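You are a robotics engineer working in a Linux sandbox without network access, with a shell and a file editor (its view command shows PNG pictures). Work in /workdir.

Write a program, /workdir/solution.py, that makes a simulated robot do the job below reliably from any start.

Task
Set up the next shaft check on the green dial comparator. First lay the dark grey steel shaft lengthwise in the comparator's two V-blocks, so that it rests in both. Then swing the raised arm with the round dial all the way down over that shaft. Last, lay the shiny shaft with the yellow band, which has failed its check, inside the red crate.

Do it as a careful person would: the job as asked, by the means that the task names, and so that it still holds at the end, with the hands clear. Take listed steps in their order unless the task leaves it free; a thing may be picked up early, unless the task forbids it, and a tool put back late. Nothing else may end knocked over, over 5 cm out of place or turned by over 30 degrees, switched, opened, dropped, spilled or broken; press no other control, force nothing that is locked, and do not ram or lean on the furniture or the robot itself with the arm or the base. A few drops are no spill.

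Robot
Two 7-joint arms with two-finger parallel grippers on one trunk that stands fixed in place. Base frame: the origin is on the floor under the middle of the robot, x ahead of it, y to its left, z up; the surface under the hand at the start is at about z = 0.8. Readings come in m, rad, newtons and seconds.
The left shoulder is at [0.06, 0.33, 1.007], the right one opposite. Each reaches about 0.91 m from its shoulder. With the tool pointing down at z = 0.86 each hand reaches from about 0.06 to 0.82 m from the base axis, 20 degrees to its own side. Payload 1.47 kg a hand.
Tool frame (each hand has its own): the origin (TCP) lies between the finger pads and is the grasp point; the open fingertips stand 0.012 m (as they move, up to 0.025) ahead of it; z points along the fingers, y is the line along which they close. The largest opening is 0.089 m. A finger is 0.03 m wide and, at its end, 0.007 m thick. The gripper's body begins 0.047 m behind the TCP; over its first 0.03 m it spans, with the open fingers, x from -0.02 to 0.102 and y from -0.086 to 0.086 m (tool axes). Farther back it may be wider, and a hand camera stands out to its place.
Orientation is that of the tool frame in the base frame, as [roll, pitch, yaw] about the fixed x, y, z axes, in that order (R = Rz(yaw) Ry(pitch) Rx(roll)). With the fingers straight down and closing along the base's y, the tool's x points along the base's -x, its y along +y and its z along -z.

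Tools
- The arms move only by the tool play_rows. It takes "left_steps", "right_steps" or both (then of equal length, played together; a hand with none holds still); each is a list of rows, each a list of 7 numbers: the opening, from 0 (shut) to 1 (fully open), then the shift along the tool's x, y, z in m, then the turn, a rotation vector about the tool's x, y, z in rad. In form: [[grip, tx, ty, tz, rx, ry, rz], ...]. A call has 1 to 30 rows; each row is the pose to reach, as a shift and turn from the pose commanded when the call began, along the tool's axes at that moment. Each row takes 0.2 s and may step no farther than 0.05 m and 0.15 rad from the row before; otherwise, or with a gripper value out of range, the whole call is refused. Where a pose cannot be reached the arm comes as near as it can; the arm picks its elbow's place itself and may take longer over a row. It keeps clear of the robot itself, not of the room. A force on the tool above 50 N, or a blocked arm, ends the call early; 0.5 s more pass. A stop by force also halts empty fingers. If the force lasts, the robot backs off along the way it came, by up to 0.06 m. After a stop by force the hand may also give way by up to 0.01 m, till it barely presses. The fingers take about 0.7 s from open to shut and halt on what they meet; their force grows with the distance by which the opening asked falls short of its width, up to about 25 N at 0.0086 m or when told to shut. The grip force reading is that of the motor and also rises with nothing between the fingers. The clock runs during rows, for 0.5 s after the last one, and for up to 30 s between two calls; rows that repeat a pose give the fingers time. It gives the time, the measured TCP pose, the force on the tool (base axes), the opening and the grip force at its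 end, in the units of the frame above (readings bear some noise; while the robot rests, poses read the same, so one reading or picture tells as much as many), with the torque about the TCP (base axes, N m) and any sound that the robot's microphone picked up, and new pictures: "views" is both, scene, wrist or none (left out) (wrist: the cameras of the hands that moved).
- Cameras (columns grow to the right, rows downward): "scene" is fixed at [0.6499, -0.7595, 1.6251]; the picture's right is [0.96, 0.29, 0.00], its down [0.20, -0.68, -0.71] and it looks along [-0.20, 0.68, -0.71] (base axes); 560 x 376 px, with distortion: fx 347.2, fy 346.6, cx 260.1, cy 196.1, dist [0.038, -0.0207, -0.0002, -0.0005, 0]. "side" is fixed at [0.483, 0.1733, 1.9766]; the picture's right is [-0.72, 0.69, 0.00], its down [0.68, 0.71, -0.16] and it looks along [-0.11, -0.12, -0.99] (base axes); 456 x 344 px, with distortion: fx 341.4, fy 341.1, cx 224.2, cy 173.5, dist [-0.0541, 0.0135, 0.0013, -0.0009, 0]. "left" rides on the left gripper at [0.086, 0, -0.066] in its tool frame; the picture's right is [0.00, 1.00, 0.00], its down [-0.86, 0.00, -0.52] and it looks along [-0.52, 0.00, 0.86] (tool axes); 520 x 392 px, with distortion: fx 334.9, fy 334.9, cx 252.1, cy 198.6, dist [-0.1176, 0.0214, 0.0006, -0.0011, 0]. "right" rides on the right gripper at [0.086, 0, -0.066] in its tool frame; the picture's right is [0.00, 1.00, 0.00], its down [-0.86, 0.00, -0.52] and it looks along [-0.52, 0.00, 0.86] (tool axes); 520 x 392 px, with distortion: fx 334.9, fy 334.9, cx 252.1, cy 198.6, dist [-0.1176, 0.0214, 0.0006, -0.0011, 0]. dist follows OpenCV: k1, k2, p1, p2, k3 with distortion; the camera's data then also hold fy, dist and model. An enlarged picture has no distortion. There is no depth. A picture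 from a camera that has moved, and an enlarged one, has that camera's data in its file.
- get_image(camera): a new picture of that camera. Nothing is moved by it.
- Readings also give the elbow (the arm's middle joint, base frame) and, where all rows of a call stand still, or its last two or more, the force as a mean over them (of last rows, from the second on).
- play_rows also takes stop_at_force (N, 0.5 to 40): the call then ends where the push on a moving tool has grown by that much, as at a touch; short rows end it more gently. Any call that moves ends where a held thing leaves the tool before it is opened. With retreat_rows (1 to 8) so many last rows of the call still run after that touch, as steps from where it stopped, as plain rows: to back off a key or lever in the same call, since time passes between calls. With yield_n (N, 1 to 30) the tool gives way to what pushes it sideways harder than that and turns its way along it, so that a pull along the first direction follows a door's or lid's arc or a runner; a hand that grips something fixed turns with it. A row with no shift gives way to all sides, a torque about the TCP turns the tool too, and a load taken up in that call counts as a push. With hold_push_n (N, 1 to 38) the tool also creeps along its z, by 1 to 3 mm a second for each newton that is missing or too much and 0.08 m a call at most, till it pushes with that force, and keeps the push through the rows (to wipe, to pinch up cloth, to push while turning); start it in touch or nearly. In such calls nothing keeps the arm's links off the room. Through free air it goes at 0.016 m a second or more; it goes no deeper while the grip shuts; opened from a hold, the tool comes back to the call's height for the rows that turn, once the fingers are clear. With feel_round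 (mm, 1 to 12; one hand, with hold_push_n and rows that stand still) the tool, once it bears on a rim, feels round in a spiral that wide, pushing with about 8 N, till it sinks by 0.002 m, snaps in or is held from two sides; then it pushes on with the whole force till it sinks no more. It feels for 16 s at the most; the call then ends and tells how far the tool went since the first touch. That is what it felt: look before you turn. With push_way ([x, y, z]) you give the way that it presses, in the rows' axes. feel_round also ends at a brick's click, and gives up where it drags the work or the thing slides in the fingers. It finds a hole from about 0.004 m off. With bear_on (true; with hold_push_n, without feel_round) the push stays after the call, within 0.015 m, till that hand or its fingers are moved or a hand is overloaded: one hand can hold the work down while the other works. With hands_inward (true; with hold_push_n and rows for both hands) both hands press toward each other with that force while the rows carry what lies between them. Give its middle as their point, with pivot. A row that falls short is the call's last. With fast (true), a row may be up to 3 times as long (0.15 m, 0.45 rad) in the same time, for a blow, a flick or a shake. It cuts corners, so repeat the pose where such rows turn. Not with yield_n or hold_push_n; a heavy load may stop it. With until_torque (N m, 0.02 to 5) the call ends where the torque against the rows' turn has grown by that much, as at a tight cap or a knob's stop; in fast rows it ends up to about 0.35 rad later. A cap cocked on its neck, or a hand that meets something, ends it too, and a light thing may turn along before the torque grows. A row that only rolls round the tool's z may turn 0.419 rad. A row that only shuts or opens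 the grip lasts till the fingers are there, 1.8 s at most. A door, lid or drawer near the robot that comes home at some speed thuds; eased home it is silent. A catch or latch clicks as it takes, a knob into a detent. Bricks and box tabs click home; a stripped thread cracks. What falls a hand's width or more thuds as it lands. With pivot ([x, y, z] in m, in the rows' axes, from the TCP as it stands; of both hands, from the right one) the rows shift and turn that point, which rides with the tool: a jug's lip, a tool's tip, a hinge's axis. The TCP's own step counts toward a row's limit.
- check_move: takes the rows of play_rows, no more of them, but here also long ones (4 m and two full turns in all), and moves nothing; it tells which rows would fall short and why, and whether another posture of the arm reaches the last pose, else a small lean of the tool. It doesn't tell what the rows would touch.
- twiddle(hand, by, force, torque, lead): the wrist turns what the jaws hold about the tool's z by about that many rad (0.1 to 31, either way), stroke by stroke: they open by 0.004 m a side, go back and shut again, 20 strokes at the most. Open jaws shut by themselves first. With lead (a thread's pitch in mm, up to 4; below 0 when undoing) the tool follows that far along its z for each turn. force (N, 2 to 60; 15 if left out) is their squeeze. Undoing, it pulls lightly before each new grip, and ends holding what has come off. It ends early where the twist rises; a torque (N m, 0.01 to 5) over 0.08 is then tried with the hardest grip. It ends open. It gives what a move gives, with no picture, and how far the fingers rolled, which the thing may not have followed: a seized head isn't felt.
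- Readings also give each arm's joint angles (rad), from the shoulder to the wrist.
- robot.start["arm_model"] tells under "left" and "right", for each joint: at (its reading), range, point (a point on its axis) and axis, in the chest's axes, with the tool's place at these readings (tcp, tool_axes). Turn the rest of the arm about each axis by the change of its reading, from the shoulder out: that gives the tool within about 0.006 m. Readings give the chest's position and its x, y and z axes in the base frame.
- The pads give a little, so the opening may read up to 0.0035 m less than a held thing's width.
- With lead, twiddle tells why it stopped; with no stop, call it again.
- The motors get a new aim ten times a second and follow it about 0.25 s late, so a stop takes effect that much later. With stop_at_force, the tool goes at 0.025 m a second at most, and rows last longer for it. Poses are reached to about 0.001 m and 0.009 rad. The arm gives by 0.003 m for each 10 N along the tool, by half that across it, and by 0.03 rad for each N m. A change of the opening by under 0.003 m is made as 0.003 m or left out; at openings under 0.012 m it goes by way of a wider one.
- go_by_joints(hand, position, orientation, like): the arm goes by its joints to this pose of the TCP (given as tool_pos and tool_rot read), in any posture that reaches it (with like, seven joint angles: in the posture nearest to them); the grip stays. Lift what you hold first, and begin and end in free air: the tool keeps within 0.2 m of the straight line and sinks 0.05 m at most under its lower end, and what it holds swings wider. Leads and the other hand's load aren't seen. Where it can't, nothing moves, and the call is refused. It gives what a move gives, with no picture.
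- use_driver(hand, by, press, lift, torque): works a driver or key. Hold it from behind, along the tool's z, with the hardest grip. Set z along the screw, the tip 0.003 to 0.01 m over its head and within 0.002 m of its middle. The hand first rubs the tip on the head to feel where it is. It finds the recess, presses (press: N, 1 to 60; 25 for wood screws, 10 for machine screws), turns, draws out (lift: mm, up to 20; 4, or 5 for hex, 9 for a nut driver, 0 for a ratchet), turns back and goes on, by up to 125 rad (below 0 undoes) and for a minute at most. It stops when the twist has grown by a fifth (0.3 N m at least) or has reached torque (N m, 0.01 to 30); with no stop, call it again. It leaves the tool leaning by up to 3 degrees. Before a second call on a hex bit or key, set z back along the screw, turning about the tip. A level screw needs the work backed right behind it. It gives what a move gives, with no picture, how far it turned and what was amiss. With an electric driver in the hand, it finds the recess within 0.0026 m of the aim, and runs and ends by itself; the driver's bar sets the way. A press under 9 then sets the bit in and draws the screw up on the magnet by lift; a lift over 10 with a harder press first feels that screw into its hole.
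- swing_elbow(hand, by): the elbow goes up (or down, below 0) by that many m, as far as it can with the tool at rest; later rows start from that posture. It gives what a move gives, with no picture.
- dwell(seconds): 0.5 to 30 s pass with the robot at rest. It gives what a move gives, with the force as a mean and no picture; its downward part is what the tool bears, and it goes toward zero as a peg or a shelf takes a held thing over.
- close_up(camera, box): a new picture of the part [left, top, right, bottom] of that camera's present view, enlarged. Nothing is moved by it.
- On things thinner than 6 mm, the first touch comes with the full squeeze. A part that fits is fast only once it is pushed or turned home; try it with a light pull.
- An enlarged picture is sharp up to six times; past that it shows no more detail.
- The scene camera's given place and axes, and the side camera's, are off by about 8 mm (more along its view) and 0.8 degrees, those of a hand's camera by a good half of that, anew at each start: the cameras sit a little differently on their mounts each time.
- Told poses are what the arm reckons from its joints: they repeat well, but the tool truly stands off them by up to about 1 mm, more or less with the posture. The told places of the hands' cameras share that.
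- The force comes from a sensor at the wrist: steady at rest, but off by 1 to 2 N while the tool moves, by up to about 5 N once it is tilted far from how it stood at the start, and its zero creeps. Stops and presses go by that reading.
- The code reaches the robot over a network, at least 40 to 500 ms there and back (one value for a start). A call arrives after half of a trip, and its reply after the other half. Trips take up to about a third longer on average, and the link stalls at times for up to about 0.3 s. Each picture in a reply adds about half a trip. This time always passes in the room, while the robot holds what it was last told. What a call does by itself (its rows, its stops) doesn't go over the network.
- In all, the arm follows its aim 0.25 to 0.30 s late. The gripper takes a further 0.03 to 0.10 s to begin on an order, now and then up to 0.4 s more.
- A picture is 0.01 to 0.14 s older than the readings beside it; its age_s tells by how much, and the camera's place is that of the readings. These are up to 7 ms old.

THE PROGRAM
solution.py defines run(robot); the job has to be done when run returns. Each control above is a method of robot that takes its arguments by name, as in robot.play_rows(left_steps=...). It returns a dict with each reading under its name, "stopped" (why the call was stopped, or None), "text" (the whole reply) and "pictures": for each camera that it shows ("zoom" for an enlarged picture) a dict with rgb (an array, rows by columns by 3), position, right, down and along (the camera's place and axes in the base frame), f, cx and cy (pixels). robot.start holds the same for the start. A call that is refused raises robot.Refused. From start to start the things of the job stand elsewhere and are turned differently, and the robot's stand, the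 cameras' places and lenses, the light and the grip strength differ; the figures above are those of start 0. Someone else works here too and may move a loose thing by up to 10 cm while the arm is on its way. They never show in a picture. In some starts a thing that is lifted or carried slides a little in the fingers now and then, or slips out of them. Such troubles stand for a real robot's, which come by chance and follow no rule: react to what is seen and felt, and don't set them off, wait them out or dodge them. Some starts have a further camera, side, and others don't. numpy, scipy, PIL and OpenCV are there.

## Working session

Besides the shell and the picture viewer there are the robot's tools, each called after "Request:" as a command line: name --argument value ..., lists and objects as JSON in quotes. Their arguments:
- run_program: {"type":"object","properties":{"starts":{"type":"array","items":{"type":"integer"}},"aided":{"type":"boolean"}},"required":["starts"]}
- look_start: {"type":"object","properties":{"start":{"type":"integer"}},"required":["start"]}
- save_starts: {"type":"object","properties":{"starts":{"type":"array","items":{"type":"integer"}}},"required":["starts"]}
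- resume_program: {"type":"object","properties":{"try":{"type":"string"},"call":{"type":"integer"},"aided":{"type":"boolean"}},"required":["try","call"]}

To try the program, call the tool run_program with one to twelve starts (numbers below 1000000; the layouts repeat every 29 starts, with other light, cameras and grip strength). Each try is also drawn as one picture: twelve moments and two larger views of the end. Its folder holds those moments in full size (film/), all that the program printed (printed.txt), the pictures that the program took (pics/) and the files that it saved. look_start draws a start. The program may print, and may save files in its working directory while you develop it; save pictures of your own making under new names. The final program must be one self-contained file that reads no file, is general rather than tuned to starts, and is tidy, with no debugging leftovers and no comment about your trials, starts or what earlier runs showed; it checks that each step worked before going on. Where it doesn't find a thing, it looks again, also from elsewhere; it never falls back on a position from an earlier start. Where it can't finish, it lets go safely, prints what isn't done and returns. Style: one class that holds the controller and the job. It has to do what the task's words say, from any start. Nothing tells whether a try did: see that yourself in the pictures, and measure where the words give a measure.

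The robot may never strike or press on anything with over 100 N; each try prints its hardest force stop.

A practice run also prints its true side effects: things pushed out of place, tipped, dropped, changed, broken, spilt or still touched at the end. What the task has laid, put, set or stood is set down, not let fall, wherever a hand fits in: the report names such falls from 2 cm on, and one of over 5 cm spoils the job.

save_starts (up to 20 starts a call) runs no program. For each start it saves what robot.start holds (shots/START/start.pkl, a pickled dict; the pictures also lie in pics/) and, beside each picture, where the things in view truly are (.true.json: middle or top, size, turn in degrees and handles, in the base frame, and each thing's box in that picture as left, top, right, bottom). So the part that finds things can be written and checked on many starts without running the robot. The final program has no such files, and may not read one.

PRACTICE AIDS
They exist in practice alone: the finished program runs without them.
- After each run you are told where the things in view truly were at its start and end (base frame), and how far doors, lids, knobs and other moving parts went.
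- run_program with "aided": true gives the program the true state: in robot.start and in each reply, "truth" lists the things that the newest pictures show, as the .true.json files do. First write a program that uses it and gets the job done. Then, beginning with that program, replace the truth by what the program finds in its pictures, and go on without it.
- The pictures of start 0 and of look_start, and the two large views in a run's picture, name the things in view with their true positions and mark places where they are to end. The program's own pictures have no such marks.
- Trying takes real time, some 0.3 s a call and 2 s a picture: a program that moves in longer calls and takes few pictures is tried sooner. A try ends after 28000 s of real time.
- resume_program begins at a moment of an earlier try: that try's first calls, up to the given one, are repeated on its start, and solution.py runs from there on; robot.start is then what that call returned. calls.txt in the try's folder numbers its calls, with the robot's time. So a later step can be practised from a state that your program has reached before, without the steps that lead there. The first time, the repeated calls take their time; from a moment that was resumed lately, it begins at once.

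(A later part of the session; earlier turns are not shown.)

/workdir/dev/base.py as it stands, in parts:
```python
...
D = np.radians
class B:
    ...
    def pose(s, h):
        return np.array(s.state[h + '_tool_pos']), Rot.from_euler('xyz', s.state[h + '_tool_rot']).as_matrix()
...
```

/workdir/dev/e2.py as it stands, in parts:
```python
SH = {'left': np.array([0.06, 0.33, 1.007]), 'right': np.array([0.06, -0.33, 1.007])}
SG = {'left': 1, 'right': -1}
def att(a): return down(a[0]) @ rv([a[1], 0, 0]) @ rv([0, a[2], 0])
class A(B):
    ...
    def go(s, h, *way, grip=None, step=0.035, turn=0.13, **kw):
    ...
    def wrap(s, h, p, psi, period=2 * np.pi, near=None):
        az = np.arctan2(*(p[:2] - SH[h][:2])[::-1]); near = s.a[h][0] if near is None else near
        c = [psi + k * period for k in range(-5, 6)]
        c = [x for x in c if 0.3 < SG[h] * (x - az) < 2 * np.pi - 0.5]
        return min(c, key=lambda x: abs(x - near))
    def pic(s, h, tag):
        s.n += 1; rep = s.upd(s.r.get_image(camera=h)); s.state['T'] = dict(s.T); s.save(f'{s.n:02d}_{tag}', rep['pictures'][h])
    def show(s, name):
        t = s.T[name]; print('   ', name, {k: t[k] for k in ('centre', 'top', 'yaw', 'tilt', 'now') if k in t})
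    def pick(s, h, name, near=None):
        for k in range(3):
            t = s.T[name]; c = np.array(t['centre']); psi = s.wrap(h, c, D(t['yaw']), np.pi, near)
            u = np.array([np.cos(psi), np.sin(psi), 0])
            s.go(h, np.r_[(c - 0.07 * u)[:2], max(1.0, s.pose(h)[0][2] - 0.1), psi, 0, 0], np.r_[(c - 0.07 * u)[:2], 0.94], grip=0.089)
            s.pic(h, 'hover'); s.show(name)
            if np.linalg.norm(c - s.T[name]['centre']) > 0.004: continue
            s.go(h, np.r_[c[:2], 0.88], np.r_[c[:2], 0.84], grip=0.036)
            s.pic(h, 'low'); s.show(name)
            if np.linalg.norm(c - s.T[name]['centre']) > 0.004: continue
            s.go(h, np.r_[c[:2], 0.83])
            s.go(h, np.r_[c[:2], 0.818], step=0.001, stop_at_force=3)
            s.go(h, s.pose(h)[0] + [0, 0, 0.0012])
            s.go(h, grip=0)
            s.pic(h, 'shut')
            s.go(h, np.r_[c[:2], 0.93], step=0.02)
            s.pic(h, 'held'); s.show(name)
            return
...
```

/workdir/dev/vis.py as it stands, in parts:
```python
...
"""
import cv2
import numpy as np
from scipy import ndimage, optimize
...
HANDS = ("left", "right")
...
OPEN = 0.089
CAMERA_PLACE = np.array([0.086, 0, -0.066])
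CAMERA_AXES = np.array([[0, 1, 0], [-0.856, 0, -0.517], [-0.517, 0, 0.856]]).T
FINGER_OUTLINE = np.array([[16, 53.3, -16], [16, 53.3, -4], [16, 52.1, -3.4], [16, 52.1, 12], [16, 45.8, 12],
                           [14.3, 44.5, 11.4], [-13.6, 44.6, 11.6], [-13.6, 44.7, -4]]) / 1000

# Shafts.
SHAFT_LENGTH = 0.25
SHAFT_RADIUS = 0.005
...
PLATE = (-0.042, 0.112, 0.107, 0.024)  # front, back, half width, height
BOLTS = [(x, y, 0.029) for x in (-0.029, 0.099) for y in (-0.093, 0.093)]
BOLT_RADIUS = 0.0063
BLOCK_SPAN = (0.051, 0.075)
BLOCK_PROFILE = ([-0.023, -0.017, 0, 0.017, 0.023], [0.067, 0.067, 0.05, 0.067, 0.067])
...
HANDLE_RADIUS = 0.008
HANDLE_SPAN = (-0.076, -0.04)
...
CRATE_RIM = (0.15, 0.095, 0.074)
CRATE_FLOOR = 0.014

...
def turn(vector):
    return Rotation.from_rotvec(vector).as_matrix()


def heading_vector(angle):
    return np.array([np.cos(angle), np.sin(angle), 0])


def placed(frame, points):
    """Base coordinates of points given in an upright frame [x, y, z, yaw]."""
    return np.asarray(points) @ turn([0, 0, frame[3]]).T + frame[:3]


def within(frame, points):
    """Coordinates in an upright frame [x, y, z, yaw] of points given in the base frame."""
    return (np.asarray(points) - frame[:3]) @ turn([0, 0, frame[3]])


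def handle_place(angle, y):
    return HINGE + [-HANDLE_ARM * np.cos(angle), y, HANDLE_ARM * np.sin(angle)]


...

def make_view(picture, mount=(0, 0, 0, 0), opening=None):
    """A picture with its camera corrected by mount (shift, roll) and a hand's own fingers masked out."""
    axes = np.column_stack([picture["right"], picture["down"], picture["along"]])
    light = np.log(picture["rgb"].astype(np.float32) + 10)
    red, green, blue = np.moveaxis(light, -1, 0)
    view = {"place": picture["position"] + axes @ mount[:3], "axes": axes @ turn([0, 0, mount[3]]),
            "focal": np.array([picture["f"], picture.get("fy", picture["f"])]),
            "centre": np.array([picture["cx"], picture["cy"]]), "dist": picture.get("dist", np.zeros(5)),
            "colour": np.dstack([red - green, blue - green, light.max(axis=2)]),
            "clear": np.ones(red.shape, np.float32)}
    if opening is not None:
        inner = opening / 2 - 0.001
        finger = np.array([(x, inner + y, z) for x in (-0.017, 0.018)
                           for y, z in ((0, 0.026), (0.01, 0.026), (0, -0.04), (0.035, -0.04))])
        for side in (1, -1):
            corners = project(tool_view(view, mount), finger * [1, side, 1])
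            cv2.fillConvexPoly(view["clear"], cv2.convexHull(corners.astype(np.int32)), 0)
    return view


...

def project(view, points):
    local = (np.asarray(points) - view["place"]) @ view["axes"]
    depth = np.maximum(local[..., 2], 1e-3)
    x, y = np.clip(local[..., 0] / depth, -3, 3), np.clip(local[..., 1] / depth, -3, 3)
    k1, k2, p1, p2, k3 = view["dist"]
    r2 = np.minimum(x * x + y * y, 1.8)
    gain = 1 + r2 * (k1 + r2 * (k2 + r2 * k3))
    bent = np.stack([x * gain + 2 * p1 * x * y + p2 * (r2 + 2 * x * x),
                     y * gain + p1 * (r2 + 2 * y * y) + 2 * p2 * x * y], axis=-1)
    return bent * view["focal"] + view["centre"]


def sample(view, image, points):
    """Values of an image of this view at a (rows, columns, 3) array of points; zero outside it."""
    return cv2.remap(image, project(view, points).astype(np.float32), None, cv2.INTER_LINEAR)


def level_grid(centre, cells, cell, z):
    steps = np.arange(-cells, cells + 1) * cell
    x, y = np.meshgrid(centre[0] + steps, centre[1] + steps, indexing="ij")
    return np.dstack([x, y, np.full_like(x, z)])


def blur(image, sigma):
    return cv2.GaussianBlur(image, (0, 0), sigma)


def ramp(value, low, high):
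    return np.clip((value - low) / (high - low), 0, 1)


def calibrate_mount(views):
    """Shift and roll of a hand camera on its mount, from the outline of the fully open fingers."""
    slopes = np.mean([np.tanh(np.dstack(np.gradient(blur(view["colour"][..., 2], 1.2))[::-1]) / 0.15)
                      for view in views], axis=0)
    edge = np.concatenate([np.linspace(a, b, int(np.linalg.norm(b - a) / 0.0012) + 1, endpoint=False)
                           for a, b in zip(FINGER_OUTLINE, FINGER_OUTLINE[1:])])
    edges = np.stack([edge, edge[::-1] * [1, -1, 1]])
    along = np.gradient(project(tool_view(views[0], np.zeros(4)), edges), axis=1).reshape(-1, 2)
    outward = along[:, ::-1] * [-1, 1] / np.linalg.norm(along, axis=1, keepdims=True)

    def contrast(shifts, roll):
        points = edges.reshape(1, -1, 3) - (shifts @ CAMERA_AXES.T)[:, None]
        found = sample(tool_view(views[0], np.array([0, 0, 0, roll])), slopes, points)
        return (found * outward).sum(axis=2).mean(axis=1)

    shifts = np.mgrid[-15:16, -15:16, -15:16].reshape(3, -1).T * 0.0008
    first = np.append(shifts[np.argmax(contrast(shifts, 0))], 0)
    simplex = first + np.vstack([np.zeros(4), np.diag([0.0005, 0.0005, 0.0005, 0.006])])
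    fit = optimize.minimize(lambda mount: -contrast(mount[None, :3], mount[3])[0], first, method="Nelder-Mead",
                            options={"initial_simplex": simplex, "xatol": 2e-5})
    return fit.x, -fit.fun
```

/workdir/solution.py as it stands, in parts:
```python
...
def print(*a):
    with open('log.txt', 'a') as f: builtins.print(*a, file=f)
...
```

```bash
cd /workdir/dev; cat >> vis.py <<'E'


# ---------------------------------------------------------------- comparator and crate

def match_model(view, evidence, model, centre, reach, cell, yaws):
    """Best frame [x, y, z, yaw] and its score for weighted model points [x, y, z, weight] on an evidence image."""
    span = int(round(reach / cell))
    border = int(np.hypot(model[:, 0], model[:, 1]).max() / cell) + 2
    layers = {z: sample(view, evidence * view["clear"], level_grid(centre, span + border, cell, centre[2] + z))
              for z in np.unique(model[:, 2])}
    size, best = 2 * span + 1, (None, -np.inf)
    for yaw in yaws:
        starts = np.round(model[:, :3] @ turn([0, 0, yaw]).T / cell).astype(int) + border
        total = sum(weight * layers[z][i:i + size, j:j + size]
                    for (i, j, _), (_, _, z, weight) in zip(starts, model.tolist()))
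        if total.max() > best[1]:
            i, j = np.unravel_index(np.argmax(total), total.shape)
            best = np.array([centre[0] + (i - span) * cell, centre[1] + (j - span) * cell, centre[2], yaw]), total.max()
    return best[0], best[1] / np.abs(model[:, 3]).sum()


def edge_model(corners, gap, spacing, closed=True):
    """Points of weight +1 just inside and -1 just outside an anticlockwise outline."""
    corners, model = np.array(corners, float), []
    for a, b in zip(corners, np.roll(corners, -1, axis=0) if closed else corners[1:]):
        inward = np.cross([0, 0, 1], b - a)
        inward *= gap / np.linalg.norm(inward)
        count = max(1, round(np.linalg.norm(b - a) / spacing))
        for share in (np.arange(count) + 0.5) / count:
            model += [[*(a + (b - a) * share + inward * sign), sign] for sign in (1, -1)]
    return np.round(model, 5)


def rectangle(x0, x1, y0, y1, z):
    return [(x0, y0, z), (x1, y0, z), (x1, y1, z), (x0, y1, z)]


def steel_model(gap):
    """Outlines of the comparator's bare steel: the bolt heads and the faces of the V-blocks."""
    profile = list(zip(*BLOCK_PROFILE))
    outlines = [[np.add(bolt, BOLT_RADIUS * heading_vector(angle)) for angle in np.arange(8) * np.pi / 4]
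                for bolt in BOLTS]
    for y0, y1 in (BLOCK_SPAN, (-BLOCK_SPAN[1], -BLOCK_SPAN[0])):
        outlines.append([(x, y0, z) for x, z in profile] + [(x, y1, z) for x, z in profile[::-1]])
    return np.vstack([edge_model(outline, gap, 0.008) for outline in outlines])


def pixels_per_metre(view, point):
    return view["focal"][0] / np.linalg.norm(view["place"] - point[:3])


def local_contrast(image, fine, coarse, level):
    return np.tanh((blur(image, fine) - blur(image, coarse)) / level)


def find_comparator(view, centre, reach):
    """Rough frame of the comparator, from its grey-green plate and bare steel, and the match's quality."""
    scale = pixels_per_metre(view, centre)
    grey = -np.abs(view["colour"][..., 0]).clip(0.03, 0.7) - 0.5 * np.abs(view["colour"][..., 1]).clip(0.06, 0.5)
    front, back, half, top = PLATE
    plate = edge_model(rectangle(front - 0.004, back, -half, half, top), 0.007, 0.01)
    evidence = local_contrast(grey, 0.002 * scale, 0.014 * scale, 0.05)
    return match_model(view, evidence, np.vstack([plate, steel_model(0.004)]), centre, reach, 0.003,
                       np.radians(np.arange(-45, 46, 3)))


def refine_comparator(view, frame):
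    scale = pixels_per_metre(view, frame)
    steel = view["colour"][..., 0] + 0.25 * view["colour"][..., 2]
    for gap, reach, cell, swing in ((0.003, 0.02, 0.0015, 5), (0.0015, 0.002, 0.0005, 1)):
        evidence = local_contrast(steel, 0.7 * gap * scale, 3 * gap * scale, 0.06)
        frame, quality = match_model(view, evidence, steel_model(gap), frame, reach, cell,
                                     frame[3] + np.radians(np.linspace(-swing, swing, 11)))
    return frame, quality


def crate_outline(view, frame, gap):
    """The crate's silhouette: the foot of each wall that faces the camera, the rim of the others."""
    x, y, top = CRATE_RIM
    rim, eye, model = np.array(rectangle(-x, x, -y, y, top)), within(frame, view["place"]), []
    for a, b in zip(rim, np.roll(rim, -1, axis=0)):
        along = (b - a) / np.linalg.norm(b - a)
        outward = np.cross(along, [0, 0, 1])
        drop = -CRATE_FOOT_INSET * outward - [0, 0, top]
        facing = (eye - a) @ outward * top > (eye - a)[2] * CRATE_FOOT_INSET
        side = np.array([a + 0.02 * along, b - 0.02 * along]) + drop * facing
        model.append(edge_model(side, gap, 0.008, closed=False) * [1, 1, 1, 0.4 if facing else 1])
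    return np.vstack(model)


def find_crate(view, centre, reach):
    """Frame of the red crate, the quality of the match, and the share of its shortest-seen direction in view."""
    redness = view["colour"][..., 0] - np.abs(view["colour"][..., 1])
    evidence = np.clip((redness - 0.2) / 0.2, -1, 1)
    x, y, top = CRATE_RIM
    grid = np.mgrid[-11.5:12, -7.5:8].reshape(2, -1).T * [x / 10, y / 6]
    inside = (np.abs(grid) < [x, y]).all(axis=1)
    area = np.column_stack([grid, np.full(len(grid), top), np.where(inside, 1, -1)])
    frame, _ = match_model(view, blur(evidence, 2), area, centre, reach, 0.006, np.radians(np.arange(0, 180, 4)))
    scale = pixels_per_metre(view, frame)
    for gap, near, cell, swing in ((0.01, 0.03, 0.002, 7), (0.003, 0.005, 0.0007, 1.4)):
        model = crate_outline(view, frame, gap)
        frame, score = match_model(view, blur(evidence, 0.7 * gap * scale), model, frame, near, cell,
                                   frame[3] + np.radians(np.linspace(-swing, swing, 15)))
    seen = sample(view, view["clear"], placed(frame, model[None, :, :3]))[0]
    at_ends = np.abs(model[:, 0]) > x - 0.018
    quality = score / max(np.average(seen, weights=np.abs(model[:, 3])), 0.1)
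    return frame, quality, min(seen[at_ends].mean(), seen[~at_ends].mean())
E
sed -i 's/^CRATE_FLOOR = 0.014/CRATE_FLOOR = 0.014\nCRATE_FOOT_INSET = 0.008/' vis.py
cat > data.py <<'E'
from vis import *
import pickle,glob,time,json
MT=pickle.load(open('/workdir/dev/mounts.pkl','rb'))
def startviews(S=range(40)):
    for s in S:
        st=pickle.load(open(f'/workdir/shots/{s}/start.pkl','rb'));T={}
        for f in glob.glob(f'/workdir/shots/{s}/pics/*.true.json'):
            for t in json.load(open(f))['things']: T[t['name']]=t
        for h in HANDS:
            v=make_view(st['pictures'][h],MT[s,h],OPEN);v['rgb']=st['pictures'][h]['rgb'];yield f'{s}{h[0]}',v,T
def runviews(*tags):
    for tag in tags:
        for f in sorted(glob.glob(f'/workdir/runs/00[56]_start*/*_{tag}.pkl')):
            p=pickle.load(open(f,'rb'));s=int(f.split('start')[1].split('/')[0]);st=p['state']
            h=min(HANDS,key=lambda h:np.linalg.norm(p['position']-st[h+'_tool_pos']))
            v=make_view(p,MT[s,h],st[h+'_grip_width']);v['rgb']=p['rgb'];yield f'{s}{h[0]} {f.split("/")[-1][:-4]}',v,st['T']
def dang(a,b,per=180): return round((np.degrees(a)-b+per/2)%per-per/2,1)
E
cat > t2.py <<'E'
from data import *
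import itertools
np.set_printoptions(suppress=True,linewidth=200)
R=[]
for n,v,T in itertools.chain(startviews(range(0,29)),runviews('surveyR','surveyL')):
    t=time.time();f,q=find_comparator(v,np.array([.55,-.1,.8]),.35);V=T['V-blocks of the comparator']['top']
    e=np.linalg.norm(f[:2]-V[:2])*1e3;t=time.time()-t
    k,kq,ks=find_crate(v,np.array([.4,.2,.8]),.45);K=T['red reject crate']
    R.append(f"{n[:5]} V {e:.0f} {np.degrees(f[3]):.0f} q{q:.2f} K {np.linalg.norm(k[:2]-K['top'][:2])*1e3:.0f} {dang(k[3],K['yaw']):.0f} q{kq:.2f} s{ks:.2f}".ljust(46))
for i in range(0,len(R),4): print(*R[i:i+4])
print(t)
for n,v,T in runviews('comp','prehandle'):
    V=T['V-blocks of the comparator']['top'];f,q=refine_comparator(v,np.array([V[0]+.008,V[1]-.007,.8,.03]))
    print(n,((f[:2]-V[:2])*1e3).round(1),np.degrees(f[3]).round(1),round(q,2),end=' | ')
print()
for n,v,T in runviews('overK','end'):
    K=T['red reject crate'];k,kq,ks=find_crate(v,np.array([K['top'][0]+.03,K['top'][1]-.04,.8]),.15)
    print(n,((k[:2]-K['top'][:2])*1e3).round(1),dang(k[3],K['yaw']),round(kq,2),round(ks,2),end=' | ')
E
python3 t2.py
```

```text
0l V 411 30 q0.26 K 4 0 q0.63 s0.50            0r V 9 3 q0.29 K 514 18 q0.41 s0.38            1l V 6 -3 q0.33 K 4 -1 q0.86 s0.52             1r V 4 0 q0.46 K 116 86 q0.44 s0.27           
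2l V 9 0 q0.39 K 4 -1 q0.76 s0.46              2r V 5 3 q0.34 K 440 84 q0.43 s0.38            3l V 3 -3 q0.24 K 4 -0 q0.84 s0.84             3r V 3 3 q0.26 K 380 -53 q0.39 s0.42          
4l V 6 0 q0.27 K 4 -0 q0.88 s0.28              4r V 1 0 q0.45 K 406 -54 q0.16 s0.37           5l V 12 0 q0.28 K 4 -0 q0.87 s0.50             5r V 8 3 q0.30 K 485 -53 q0.38 s0.39          
6l V 8 -3 q0.31 K 3 -2 q0.68 s0.39             6r V 9 3 q0.37 K 425 -85 q0.41 s0.41           7l V 7 0 q0.24 K 3 0 q0.84 s0.50               7r V 10 0 q0.48 K 79 88 q0.82 s0.26           
8l V 212 0 q0.29 K 4 -1 q0.83 s0.50            8r V 4 0 q0.33 K 75 -5 q0.30 s0.50             9l V 210 3 q0.24 K 3 0 q0.64 s0.50             9r V 12 -3 q0.22 K 89 86 q0.23 s0.18          
10l V 6 -3 q0.27 K 2 1 q0.86 s0.44             10r V 6 0 q0.42 K 572 -38 q0.19 s0.36          11l V 211 3 q0.26 K 5 1 q0.82 s0.98            11r V 1 0 q0.44 K 9 -3 q0.41 s0.50            
12l V 1 -3 q0.29 K 3 0 q0.83 s0.50             12r V 7 3 q0.46 K 55 3 q0.34 s0.31             13l V 6 0 q0.28 K 3 -1 q0.76 s0.50             13r V 10 3 q0.30 K 364 -86 q0.40 s0.25        
14l V 3 -3 q0.35 K 1 0 q0.76 s0.50             14r V 3 0 q0.42 K 396 48 q0.19 s0.34           15l V 14 -6 q0.24 K 5 -0 q0.92 s0.26           15r V 4 0 q0.35 K 504 -47 q0.31 s0.26         
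16l V 222 0 q0.24 K 1 1 q0.81 s0.50            16r V 7 3 q0.26 K 405 54 q0.17 s0.45           17l V 381 -3 q0.30 K 5 0 q0.87 s0.61           17r V 10 0 q0.46 K 21 -4 q0.46 s0.20          
18l V 3 -6 q0.25 K 49 -1 q0.83 s0.13           18r V 9 0 q0.49 K 609 -16 q0.20 s0.39          19l V 7 0 q0.39 K 4 0 q0.86 s0.58              19r V 11 3 q0.29 K 405 -87 q0.45 s0.38        
20l V 3 -3 q0.31 K 1 1 q0.86 s0.52             20r V 9 0 q0.35 K 17 -10 q0.41 s0.18           21l V 7 0 q0.44 K 4 0 q0.90 s0.50              21r V 6 0 q0.30 K 440 -67 q0.46 s0.36         
22l V 1 0 q0.40 K 5 1 q0.60 s0.50              22r V 2 0 q0.37 K 70 -1 q0.43 s0.41            23l V 216 0 q0.23 K 4 1 q0.79 s0.50            23r V 7 0 q0.46 K 72 3 q0.34 s0.34            
24l V 373 6 q0.30 K 3 0 q0.86 s0.97            24r V 223 0 q0.31 K 353 -67 q0.41 s0.39        25l V 6 0 q0.38 K 55 -3 q0.64 s0.18            25r V 2 0 q0.43 K 501 -44 q0.46 s0.39         
26l V 9 0 q0.34 K 7 0 q0.76 s0.50              26r V 0 0 q0.31 K 503 -87 q0.43 s0.41          27l V 8 -3 q0.23 K 5 -1 q0.82 s0.50            27r V 4 0 q0.34 K 7 -2 q0.45 s0.50            
28l V 9 0 q0.33 K 5 -0 q0.86 s0.50             28r V 7 3 q0.33 K 354 -76 q0.37 s0.39          1r 02 V 3 0 q0.41 K 69 1 q0.36 s0.41           10r 0 V 7 0 q0.47 K 63 0 q0.63 s0.50          
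11r 0 V 1 0 q0.44 K 2 1 q0.76 s0.54            12r 0 V 7 3 q0.46 K 59 1 q0.48 s0.46           13r 0 V 9 0 q0.47 K 115 67 q0.15 s0.50         2r 02 V 4 0 q0.46 K 393 -68 q0.33 s0.32       
3r 02 V 3 0 q0.46 K 67 -0 q0.53 s0.50          6r 02 V 5 0 q0.50 K 123 -88 q0.28 s0.08        8r 02 V 3 0 q0.44 K 8 -7 q0.46 s0.44           1l 01 V 210 0 q0.22 K 6 -1 q0.74 s1.00        
10l 0 V 393 3 q0.27 K 4 1 q0.77 s1.00          11l 0 V 387 3 q0.27 K 8 1 q0.74 s0.64          12l 0 V 382 3 q0.27 K 3 -0 q0.84 s1.00         13l 0 V 387 3 q0.23 K 3 -0 q0.79 s0.79        
2l 01 V 387 3 q0.26 K 5 0 q0.77 s1.00          3l 01 V 370 12 q0.20 K 4 -1 q0.78 s0.97        6l 01 V 379 3 q0.24 K 7 -1 q0.77 s1.00         8l 01 V 457 -3 q0.23 K 7 -1 q0.77 s0.91       
0.3195817470550537
1r 03_comp [-3.5  0.5] 0.3 0.42 | 10r 03_comp [-1.  -0.5] -0.3 0.36 | 11r 03_comp [-0.5  0. ] -0.3 0.38 | 12r 03_comp [-5.   1.5] 0.1 0.4 | 13r 03_comp [-4.   0.5] 0.1 0.43 | 2r 03_comp [-3.   0.5] -0.1 0.44 | 3r 03_comp [3. 2.] 0.3 0.27 | 6r 03_comp [-4.5  0. ] -0.3 0.43 | 8r 03_comp [-2. -1.] -0.1 0.33 | 1r 11_prehandle [-3. -5.] 0.7 0.26 | 11r 11_prehandle [ 0.5 -2.5] 0.5 0.31 | 12r 11_prehandle [-3.5 -5.5] 0.7 0.26 | 13r 11_prehandle [ 1. -6.] 0.7 0.29 | 2r 11_prehandle [ 1.  -4.5] -0.3 0.33 | 3r 11_prehandle [ 3.5 -3.5] -0.9 0.31 | 6r 11_prehandle [ 0.  -4.5] -0.9 0.3 | 8r 11_prehandle [ 1. -3.] -0.3 0.26 | 
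1r 22_overK [-1.4 -4.9] 0.6 0.78 0.09 | 11r 22_overK [-29.3   3.3] 1.6 0.66 0.05 | 12r 22_overK [ -2.6 -24.1] 0.2 0.66 0.1 | 13r 22_overK [ 17.4 -40.8] 0.8 0.69 0.17 | 2l 22_overK [-18.7  36.2] 0.4 0.72 0.12 | 3r 22_overK [12.1 47.5] 0.4 0.69 0.2 | 6l 22_overK [-10.   32.6] 0.2 0.75 0.12 | 8r 22_overK [ -4.7 -45.2] -0.2 0.7 0.14 | 1r 24_end [-2. -6.] 0.0 0.75 0.32 | 11r 24_end [1.3 1.4] 0.6 0.77 0.33 | 12r 24_end [-2.   5.2] 0.4 0.79 0.32 | 13r 24_end [-2.7  7.4] -0.4 0.84 0.29 | 2l 24_end [ 1.4 -1.4] 0.2 0.78 0.34 | 3r 24_end [ 2.  -0.6] 0.0 0.84 0.32 | 6l 24_end [ 1.4 -4.7] -0.2 0.8 0.32 | 8r 24_end [-1.3  1.4] 0.6 0.83 0.32 | 
```

```bash
cd /workdir/dev; cat > t3.py <<'E'
from data import *
import itertools
im=np.full((700,1400,3),255,np.uint8)
def dot(c,col,k=0):
    cv2.circle(im,(int(k*700+450+c[0]*400),int(250-c[1]*400)),3,col,-1)
for k in (0,1):
  for t in np.arange(-1,.7,.2):
    cv2.line(im,(int(k*700+450+t*400),0),(int(k*700+450+t*400),700),(0,0,0) if abs(t)<.01 else (220,220,220));cv2.line(im,(k*700,int(250-t*400)),(k*700+700,int(250-t*400)),(0,0,0) if abs(t)<.01 else (220,220,220))
for n,v,T in itertools.chain(startviews(),runviews('surveyR','comp','hover')):
    V=np.array([*T['V-blocks of the comparator']['top'][:2],.8])
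    col=v['colour'];g=(col[...,0]<-.25)&(col[...,1]<-.05)&(v['clear']>0);t=np.median(col[g],0)
    def med(P):
        P=np.array(P)[None];ok=sample(v,v['clear'],P)[0]>.9
        return np.median(sample(v,blur(col,.7),P)[0][ok],0) if ok.mean()>.6 else None
    def sh(nm,ss):
        s=T[nm];return [s['centre']+heading_vector(np.radians(s['yaw']))*a for a in ss]
    dot(t,(0,160,0))
    for P,c in [([V+[x,y,.024] for x in (-.02,0,.02) for y in(-.02,0,.02)],(120,120,0)),([V+[.009,y,.059] for y in(-.066,-.06)],(255,0,255)),(sh('dark steel shaft',np.linspace(-.1,.1,20)),(0,0,0)),(sh('yellow-marked steel shaft',np.linspace(-.08,.1,20)),(255,0,0)),(sh('yellow-marked steel shaft',[-.1,-.098,-.102]),(0,180,255))]:
        m=med(P)
        if m is not None: dot(m,c);dot([(m-t)[0]-.5,(m-t)[2]/2],c,1)
cv2.imwrite('o.png',im)
E
python3 t3.py
```

```text
(no output)
```

View /workdir/dev/o.png

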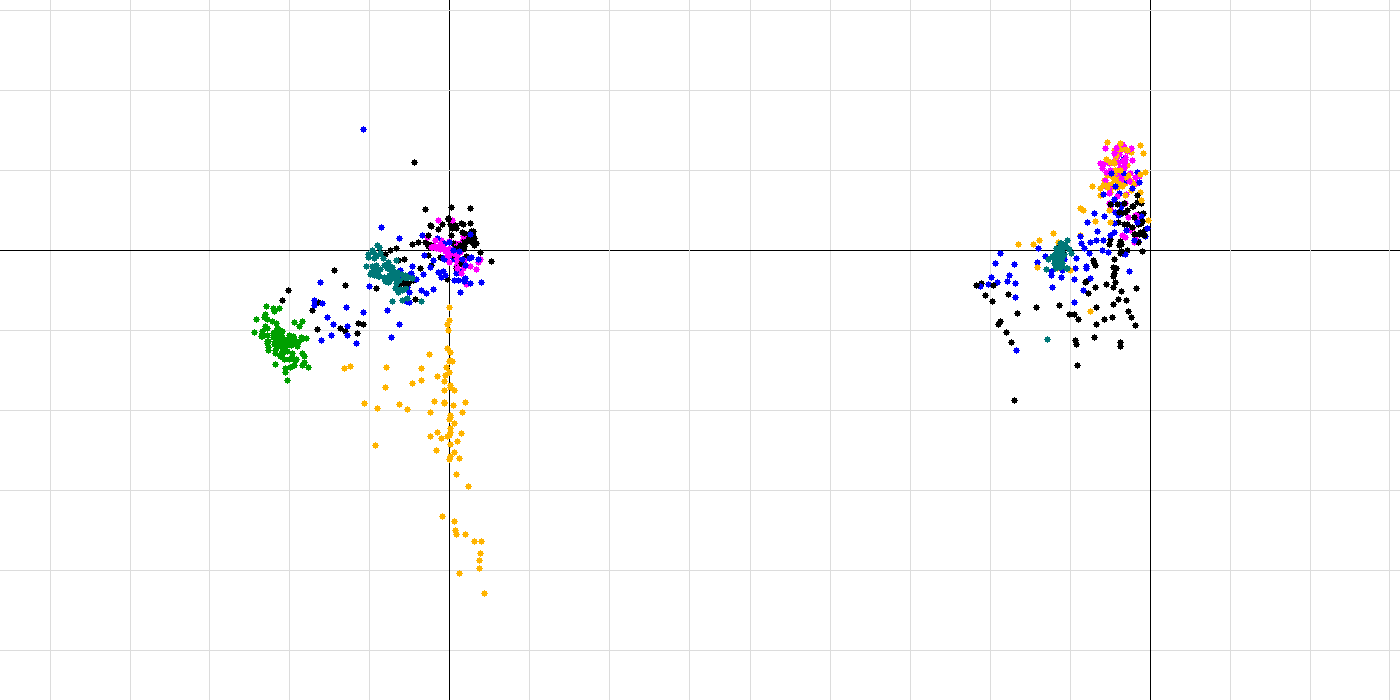

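```bash
cd /workdir/dev; python3 - <<'E'
s=open('vis.py').read()
s=s.replace('''CRATE_FOOT_INSET = 0.008
''','''CRATE_CORNER = 0.02
CRATE_FOOT_INSET = 0.008

# Colours, as [log(red / green), log(blue / green)].
BENCH_COLOUR = np.array([-0.42, -0.22], np.float32)
PLATE_COLOUR = np.array([-0.15, -0.06], np.float32)
''')
a=s.index('def make_view');b=s.index('def project')
s=s[:a]+'''def make_view(picture, mount, opening=OPEN):
    """A hand camera's picture: camera corrected by mount (shift, turn), colours balanced, fingers masked out."""
    light = np.log(picture["rgb"].astype(np.float32) + 10)
    red, green, blue = np.moveaxis(light, -1, 0)
    chroma = np.dstack([red - green, blue - green])
    bench = np.linalg.norm(chroma - BENCH_COLOUR, axis=2) < 0.17
    if bench.mean() > 0.05:
        chroma -= np.clip(np.median(chroma[bench], axis=0) - BENCH_COLOUR, -0.07, 0.07)
    view = {"place": picture["position"], "axes": np.column_stack([picture[k] for k in ("right", "down", "along")]),
            "focal": np.array([picture["f"], picture.get("fy", picture["f"])]),
            "centre": np.array([picture["cx"], picture["cy"]]), "dist": np.array(picture.get("dist", np.zeros(5))),
            "colour": np.dstack([chroma, light.max(axis=2)]), "clear": np.ones(red.shape, np.float32)}
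    tip = 0.013 if opening > OPEN - 0.003 else 0.026
    finger = np.array([(x, opening / 2 + y, z) for x in (-0.015, 0.017)
                       for y, z in ((-0.001, tip), (0.009, tip), (-0.001, -0.04), (0.016, -0.04))])
    link = np.array([(x, opening / 2 + y, tip - z) for x in (-0.015, 0.019)
                     for y, z in ((0, 0.034), (0.022, 0.034), (0, 0.07), (0.055, 0.07))])
    for part in (finger, link, finger * [1, -1, 1], link * [1, -1, 1]):
        corners = project(tool_view(view, mount), part)
        cv2.fillConvexPoly(view["clear"], cv2.convexHull(corners.astype(np.int32)), 0)
    return mounted(view, mount)


def mounted(view, mount):
    return dict(view, place=view["place"] + view["axes"] @ mount[:3], axes=view["axes"] @ turn(mount[3:]))


def tool_view(view, mount):
    """A hand camera's view, placed in its own tool frame."""
    return mounted(dict(view, place=CAMERA_PLACE, axes=CAMERA_AXES), mount)


'''+s[b:]
s=s.replace('''def sample(view''','''def unproject(view, pixels, z):
    """Points at height z that the pixels show."""
    bent = (np.asarray(pixels, float) - view["centre"]) / view["focal"]
    straight = cv2.undistortPoints(bent[:, None], np.eye(3), view["dist"])[:, 0]
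    rays = np.column_stack([straight, np.ones(len(straight))]) @ view["axes"].T
    return along_sight(view, view["place"] + rays, z)


def along_sight(view, points, z):
    """The points, slid along their lines of sight to height z."""
    rays = points - view["place"]
    return view["place"] + rays * ((z - view["place"][2]) / np.minimum(rays[:, 2], -1e-3))[:, None]


def sample(view''')
s=s.replace('''def calibrate_mount(views):''','''def likeness(colour, target, spread):
    return np.exp(-0.5 * ((colour[..., :2] - target) ** 2).sum(axis=-1) / spread ** 2)


def mount_from_fingers(views):''')
s=s.replace('tool_view(views[0], np.zeros(4))','tool_view(views[0], np.zeros(6))').replace('np.array([0, 0, 0, roll])','np.array([0, 0, 0, 0, 0, roll])')
s=s.replace('''    return fit.x, -fit.fun
''','''    return np.insert(fit.x, 3, [0, 0]), -fit.fun


def mount_from_turning(views, mount):
    """Adds the camera's tilt about the fingertips: the one that makes views from one spot agree on the bench."""
    sift, features = cv2.SIFT_create(contrastThreshold=0.02), []
    for view in views:
        grey = np.clip(np.exp(view["colour"][..., 2]) - 10, 0, 255).astype(np.uint8)
        keys, descriptors = sift.detectAndCompute(grey, view["clear"].astype(np.uint8))
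        if len(keys) > 1:
            features.append((view, np.array([key.pt for key in keys]) - 0.25, descriptors))
    pairs = []
    for (view_a, pixels_a, words_a), (view_b, pixels_b, words_b) in itertools.combinations(features, 2):
        good = np.array([(m.queryIdx, m.trainIdx) for m, n in cv2.BFMatcher().knnMatch(words_a, words_b, k=2)
                         if m.distance < 0.75 * n.distance])
        if len(good) >= 15:
            pairs.append((view_a, pixels_a[good[:, 0]], view_b, pixels_b[good[:, 1]]))
    if not pairs:
        return mount
    tips = (FINGER_OUTLINE.mean(axis=0) * [1, 0, 1] - CAMERA_PLACE) @ CAMERA_AXES - mount[:3]

    def tilted(tilt):
        return mount + np.r_[-np.cross([*tilt, 0], tips), tilt, 0]

    def mismatch(tilt):
        return np.concatenate([unproject(mounted(a, tilted(tilt)), in_a, BENCH + 0.02)
                               - unproject(mounted(b, tilted(tilt)), in_b, BENCH + 0.02)
                               for a, in_a, b, in_b in pairs])[:, :2].ravel()

    return tilted(optimize.least_squares(mismatch, [0, 0], bounds=(-0.03, 0.03), loss="cauchy", f_scale=0.003).x)
''')
s=s.replace('import cv2\n','import itertools\n\nimport cv2\n',1).replace('# Shafts.\n','# Bench and shafts.\nBENCH = 0.8\n')
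a=s.index('def find_comparator');b=s.index('def refine_comparator')
s=s[:a]+'''def find_comparator(view):
    """Rough frame of the comparator, from its grey-green plate on the green bench, and the match's quality."""
    colour = blur(view["colour"], 1)
    evidence = likeness(colour, PLATE_COLOUR, 0.08) - likeness(colour, BENCH_COLOUR, 0.12)
    front, back, half, top = PLATE
    area = [(x, y, top, 1) for x in np.linspace(front + 0.02, back - 0.02, 8)
            for y in np.linspace(0.02 - half, half - 0.02, 11)]
    model = np.vstack([area, edge_model(rectangle(front, back, -half, half, top), 0.007, 0.012)])
    return match_model(view, evidence, model, np.append(view["place"][:2], BENCH), 0.35, 0.004,
                       np.radians(np.arange(-45, 46, 3)))


'''+s[b:]
s=s[:s.index('def crate_outline')]+'''def find_handle(view, comparator):
    """Angle of the dial arm above its lowest position, from its black handle, and the match's quality."""
    angles = np.radians(np.arange(-6, 106, 0.5))
    ys = np.linspace(HANDLE_SPAN[0] + 0.002, HANDLE_SPAN[1] - 0.002, 16)
    axis = placed(comparator, [[handle_place(angle, y) for y in ys] for angle in angles])
    across = np.cross(axis - view["place"], heading_vector(comparator[3] + np.pi / 2))
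    across /= np.linalg.norm(across, axis=2, keepdims=True)
    colour = blur(view["colour"], 0.8)

    def at(offset):
        return sample(view, colour, axis + offset * across)

    body = np.mean([at(offset) for offset in np.linspace(-0.75, 0.75, 5) * HANDLE_RADIUS], axis=0)
    black = ramp(np.median(colour[..., 2]) - body[..., 2], 0, 0.25) * likeness(body, 0, 0.18)
    outline = np.mean([np.tanh(difference(at(side * (HANDLE_RADIUS + 0.002)), at(side * (HANDLE_RADIUS - 0.002))) / 0.2)
                       for side in (1, -1)], axis=0)
    score = (black * outline * sample(view, view["clear"], axis)).mean(axis=1)
    return angles[np.argmax(score)], score.max()


def crate_edge_points(view):
    """Points of the largest red patch's true outline, at the height of the crate's rim."""
    colour = blur(view["colour"], 0.8)
    red = ndimage.binary_opening(colour[..., 0] - np.abs(colour[..., 1]) > 0.2, iterations=2)
    hidden = view["clear"] == 0
    labels, count = ndimage.label(red & ~hidden)
    if count == 0:
        return np.zeros((0, 3))
    areas = np.bincount(labels.ravel())[1:]
    patch = ndimage.binary_fill_holes(np.isin(labels, 1 + np.flatnonzero(areas > 0.2 * areas.max())))
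    hull = np.zeros(patch.shape, np.uint8)
    cv2.fillConvexPoly(hull, cv2.convexHull(cv2.findNonZero(patch.astype(np.uint8))), 1)
    edge = patch & ~ndimage.binary_erosion(patch) & ~ndimage.binary_erosion(hull, iterations=4)
    edge &= ndimage.binary_erosion(~hidden, iterations=4)
    if edge.sum() < 100:
        return np.zeros((0, 3))
    pixels = np.argwhere(edge)[:, ::-1]
    return unproject(view, pixels[::len(pixels) // 300 + 1], BENCH + CRATE_RIM[2])


def find_crate(view):
    """Frame of the red crate from its silhouette, or None where the view doesn't fix it beyond doubt."""
    points = crate_edge_points(view)
    if len(points) == 0:
        return None
    half_length, half_width, top = CRATE_RIM
    half = np.array([half_length, half_width])
    normals = np.array([heading_vector(angle)[:2] for angle in np.radians(np.arange(0, 360, 7.5))])
    rim = np.abs(normals) @ (half - CRATE_CORNER) + CRATE_CORNER

    def frame_of(fit):
        return np.array([fit[0], fit[1], BENCH, fit[2]])

    def outside(fit):
        eye = within(frame_of(fit), view["place"])
        foot = (rim - CRATE_FOOT_INSET) * (1 - top / eye[2]) + normals @ eye[:2] * top / eye[2]
        return within(frame_of(fit), points)[:, :2] @ normals.T - np.maximum(rim, foot)

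    guesses = []
    for yaw in np.radians(np.arange(0, 180, 5)):
        low, high = np.percentile((points @ turn([0, 0, yaw]))[:, :2], [3, 97], axis=0)
        for x, y in itertools.product(*zip(low + half, high - half)):
            guesses.append([*(turn([0, 0, yaw]) @ [x, y, 0])[:2], yaw])
    guesses.sort(key=lambda guess: np.minimum(np.abs(outside(guess).max(axis=1)), 0.03).mean())
    fits = [optimize.least_squares(lambda fit: outside(fit).max(axis=1), guess, loss="cauchy", f_scale=0.002).x
            for guess in guesses[:16]]
    shares = np.array([np.mean(np.abs(outside(fit).max(axis=1)) < 0.004) for fit in fits])
    best = fits[np.argmax(shares)]
    rivals = [share for fit, share in zip(fits, shares) if np.linalg.norm(fit[:2] - best[:2]) > 0.01]
    gaps = outside(best)
    support = normals[gaps.argmax(axis=1)[np.abs(gaps.max(axis=1)) < 0.004]]
    if shares.max() < max([0.65, *rivals]) + 0.05 or np.linalg.eigvalsh(support.T @ support)[0] < 0.1 * len(points):
        return None
    return frame_of(best)


# ---------------------------------------------------------------- shafts

def difference(a, b):
    return np.linalg.norm((a - b) * COLOUR_WEIGHTS, axis=-1)


def stripe_contrast(colour, flank):
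    """How far each cell is steel that stands out from the cells flank rows above and below it."""
    above, below = ((colour - np.roll(colour, shift, axis=0)) * COLOUR_WEIGHTS for shift in (flank, -flank))
    weaker = np.minimum(np.linalg.norm(above, axis=-1), np.linalg.norm(below, axis=-1))
    alike = np.sqrt(np.maximum((above * below).sum(axis=-1), 0))
    steel = ramp(np.abs(colour[..., 0]), 0.34, 0.18)
    return steel * np.minimum(weaker, 2 * alike)


def shaft_guesses(view, centre, reach, z):
    """End points of the few best shaft-long stripes at height z within reach of a centre."""
    cell = 0.002
    cells = int((reach + SHAFT_LENGTH / 2) / cell)
    grid = level_grid(centre, cells, cell, z)
    smooth = blur(view["colour"], max(0.5, 0.0017 * pixels_per_metre(view, grid[cells, cells])))
    plan = sample(view, np.dstack([smooth, view["clear"]]), grid)
    length, found = int(SHAFT_LENGTH / cell), []
    for degrees in range(0, 180, 2):
        back = cv2.getRotationMatrix2D((cells, cells), degrees, 1)
        turned = cv2.warpAffine(plan, back, plan.shape[:2], flags=cv2.INTER_LINEAR | cv2.WARP_INVERSE_MAP)
        stripe = ramp(stripe_contrast(turned[..., :3], 5), 0.06, 0.3) * (turned[..., 3] > 0.99)
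        score = cv2.blur(stripe, (length, 1), borderType=cv2.BORDER_CONSTANT)
        rows = score.max(axis=1)
        for row in np.flatnonzero((rows == ndimage.maximum_filter1d(rows, 7)) & (rows > 0.2)):
            column = np.flatnonzero(score[row] > rows[row] - 0.01).mean()
            j, i = back @ [[column - length / 2, column + length / 2], [row, row], [1, 1]]
            found.append((rows[row], grid[0, 0] + np.column_stack([i, j, [0, 0]]) * cell))
    guesses = []
    for _, ends in sorted(found, key=lambda entry: -entry[0]):
        if all(np.median(distance_to_segment(np.linspace(*ends, 9), *other)) > 0.012 for other in guesses):
            guesses.append(ends)
    return guesses[:8]


def distance_to_segment(points, a, b):
    share = np.clip((points - a) @ (b - a) / max((b - a) @ (b - a), 1e-9), 0, 1)
    return np.linalg.norm(points - a - share[..., None] * (b - a), axis=-1)


def shaft_strip(view, ends):
    """Colours and visibility round a line, in rows 0.5 mm apart and columns 1 mm apart, with their points."""
    axis = (ends[1] - ends[0]) / np.linalg.norm(ends[1] - ends[0])
    across = np.cross(ends.mean(axis=0) - view["place"], axis)
    across /= np.linalg.norm(across)
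    points = (ends.mean(axis=0) + np.arange(-50, 51)[:, None, None] * 0.0005 * across
              + np.arange(-190, 191)[:, None] * 0.001 * axis)
    return sample(view, view["colour"], points), sample(view, view["clear"], points) > 0.99, points


def measure_shaft(view, guess):
    """The stripe next to a guessed shaft: its seen ends, which of them are true ends, and its looks."""
    colour, clear, points = shaft_strip(view, guess)
    contrast = stripe_contrast(cv2.blur(colour, (3, 15)), 18) * clear
    columns = np.arange(70, 311)
    lines = np.array(list(itertools.product(range(32, 69), repeat=2)))
    rows = np.linspace(lines[:, 0], lines[:, 1], len(columns), axis=1).round().astype(int)
    score = np.tanh(contrast / 0.4)[rows, columns].mean(axis=1)
    first, last = lines[score >= 0.97 * score.max()].mean(axis=0).round().astype(int)
    heights = points[50, columns[[0, -1]], 2]
    colour, clear, points = shaft_strip(view, along_sight(view, points[[first, last], columns[[0, -1]]], heights))

    smooth = cv2.blur(colour, (3, 11))
    stripe = ramp(stripe_contrast(smooth, 18)[50], 0.04, 0.2) * clear[50]
    gain = np.r_[0, np.cumsum(stripe - 0.4)]
    stop = int(np.argmax(gain - np.minimum.accumulate(gain)))
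    start = int(np.argmin(gain[:stop + 1]))
    if stop - start < 60:
        return None
    coloured = (np.abs(smooth[..., 0]) > 0.27) & clear
    beyond = (coloured[50, max(start - 12, 0):max(start - 3, 1)], coloured[50, min(stop + 3, 380):stop + 12])
    yellow = cv2.blur(-colour[..., 1] - np.abs(colour[..., 0]), (7, 5))[45:56, start:stop].max(axis=0)
    return {"ends": points[50, [start, stop - 1]], "true_ends": [part.mean() > 0.7 for part in beyond],
            "length": (stop - start) * 0.001, "cover": stripe[start:stop].mean(),
            "alone": max(coloured[row, start:stop].mean() for row in (10, 90)),
            "band": max(yellow[:45].max(), yellow[-45:].max()) - np.median(yellow),
            "shade": np.median(smooth[50, start:stop, 2]) - np.median(smooth[[10, 90], start:stop, 2])}


def whole_shaft(view, stripe):
    """Both ends of the shaft that a stripe shows, wholly or from one true end on; None if it is no shaft."""
    a, b = stripe["ends"]
    axis = (b - a) / np.linalg.norm(b - a)
    sights = stripe["ends"] - view["place"]
    overshoot = 0.0025 * np.abs(sights @ axis) / np.linalg.norm(np.cross(sights, axis), axis=1)
    a, b = a + overshoot[0] * axis, b - overshoot[1] * axis
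    spare = SHAFT_LENGTH - np.linalg.norm(b - a)
    if spare < -0.012 or stripe["cover"] < 0.6:
        return None
    if spare < 0.012:
        return np.array([a - axis * spare / 2, b + axis * spare / 2])
    if sum(stripe["true_ends"]) != 1 or spare > SHAFT_LENGTH / 2:
        return None
    return np.array([a, b + axis * spare] if stripe["true_ends"][0] else [a - axis * spare, b])
'''
s=s.replace('PLATE_COLOUR = np.array([-0.15, -0.06], np.float32)\n','PLATE_COLOUR = np.array([-0.15, -0.06], np.float32)\nCOLOUR_WEIGHTS = np.array([1, 0.7, 0.25], np.float32)  # of those two and of log brightness\n')
open('vis.py','w').write(s)
E
cat > e3.py <<'E'
def look_round(s, h, xy, z=1.29):
    for k in (1, 2, 3):
        a = np.array([SG[h] * k * np.pi / 2, 0, 0.54])
        s.go(h, np.r_[np.r_[xy, z] - att(a) @ [.086, 0, -.066], a], grip=0.089); s.pic(h, 'round')
def run(robot):
    s = A(robot)
    for h in SG:
        q7 = s.state[h + '_joint angles'][6]
        if q7 > 0: s.a[h][0] = SG[h] * 2 * np.pi
    s.go('right', [0.25, -0.6, 1.15, -np.pi, 0, 0])
    look_round(s, 'left', [0.42, 0.27])
    s.go('left', [0.25, 0.6, 1.15, np.pi*1.5, 0, 0]); h = 'right'
    look_round(s, h, [0.45, -0.2])
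    V = np.array(s.T['V-blocks of the comparator']['top']); V[2] = 0.8
    psi = D(-270); lean = D(35)
    def inspect():
        s.go(h, [*(V + [-0.04, -0.085, 0.26]), psi, D(12), 0], grip=0.089); s.pic(h, 'inspect')
    inspect()
    DK, YL = 'dark steel shaft', 'yellow-marked steel shaft'
    s.pick(h, DK, D(-225))
    def at(pt, lean, ahead): return np.r_[V + pt - att([psi, lean, 0])[:, 2] * ahead, psi, lean, 0]
    s.go(h, at([-0.16, 0, 0.11], 0, .02), at([-0.1, 0, 0.09], lean, .02), at([0, 0, 0.085], lean, .02))
    s.pic(h, 'overV'); s.show(DK)
    s.go(h, at([0, 0, 0.067], lean, .02), step=0.006)
    s.go(h, at([0, 0, 0.05], lean, .02), step=0.001, stop_at_force=3)
    s.go(h, grip=0.026)
    s.go(h, at([0, 0, 0.059], lean, .16))
    inspect()
    def hd(a): return np.array([0.085 - 0.067 * np.cos(a), -0.063, 0.1 + 0.067 * np.sin(a)])
    ln = lambda a: D(45) - a / 3
    a = D(75)
    s.go(h, at(hd(a), ln(a), 0.08), at(hd(a), ln(a), 0.012), grip=0.04, step=0.015)
    s.go(h, grip=0.013)
    s.go(h, *[at(hd(a), ln(a), 0.012) for a in D(np.linspace(75, 8, 20)[1:])])
    s.go(h, *[at(hd(a), ln(a), 0.012) for a in D(np.linspace(8, -6, 15)[1:])], stop_at_force=5)
    s.go(h, grip=0.028)
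    s.go(h, at(hd(0), ln(0), 0.12))
    inspect()
    K = s.T['red reject crate']; k = np.array(K['top'])
    if np.linalg.norm((k - SH[h])[:2]) > 0.68:
        s.go(h, [0.25, -0.6, 1.15, D(-270), 0, 0]); h = 'left'
    s.pick(h, YL, SG[h] * np.pi)
    psi = s.wrap(h, k, D(K['yaw'] + 25), np.pi); u = np.array([np.cos(psi), np.sin(psi)])
    s.go(h, [*(k[:2] - 0.1 * u), 0.95, psi]); s.pic(h, 'nearK'); s.show(YL); s.show('red reject crate')
    s.go(h, [*k[:2], 0.93, psi]); s.pic(h, 'overK'); s.show(YL); s.show('red reject crate')
    s.go(h, [*k[:2], 0.85], stop_at_force=3)
    s.go(h, [*k[:2], 0.825], stop_at_force=3, step=0.001)
    s.go(h, s.pose(h)[0] + [0, 0, 0.001], grip=0.026)
    s.go(h, [*k[:2], 0.95]); s.go(h, [*(k[:2] - 0.08 * u), 1.08], grip=0.089); s.pic(h, 'end'); s.show(YL)
E
cd ..; (cat dev/base.py; cat <<'E'
import builtins
def print(*a):
    with open('log.txt', 'a') as f: builtins.print(*a, file=f)
E
sed 's/max(1.0, s.pose(h)\[0\]\[2\] - 0.1)/1.06/; s/0.94\], grip=0.089/0.94], grip=0.05/' dev/e2.py; cat dev/e3.py) > solution.py
```

```text
(no output)
```

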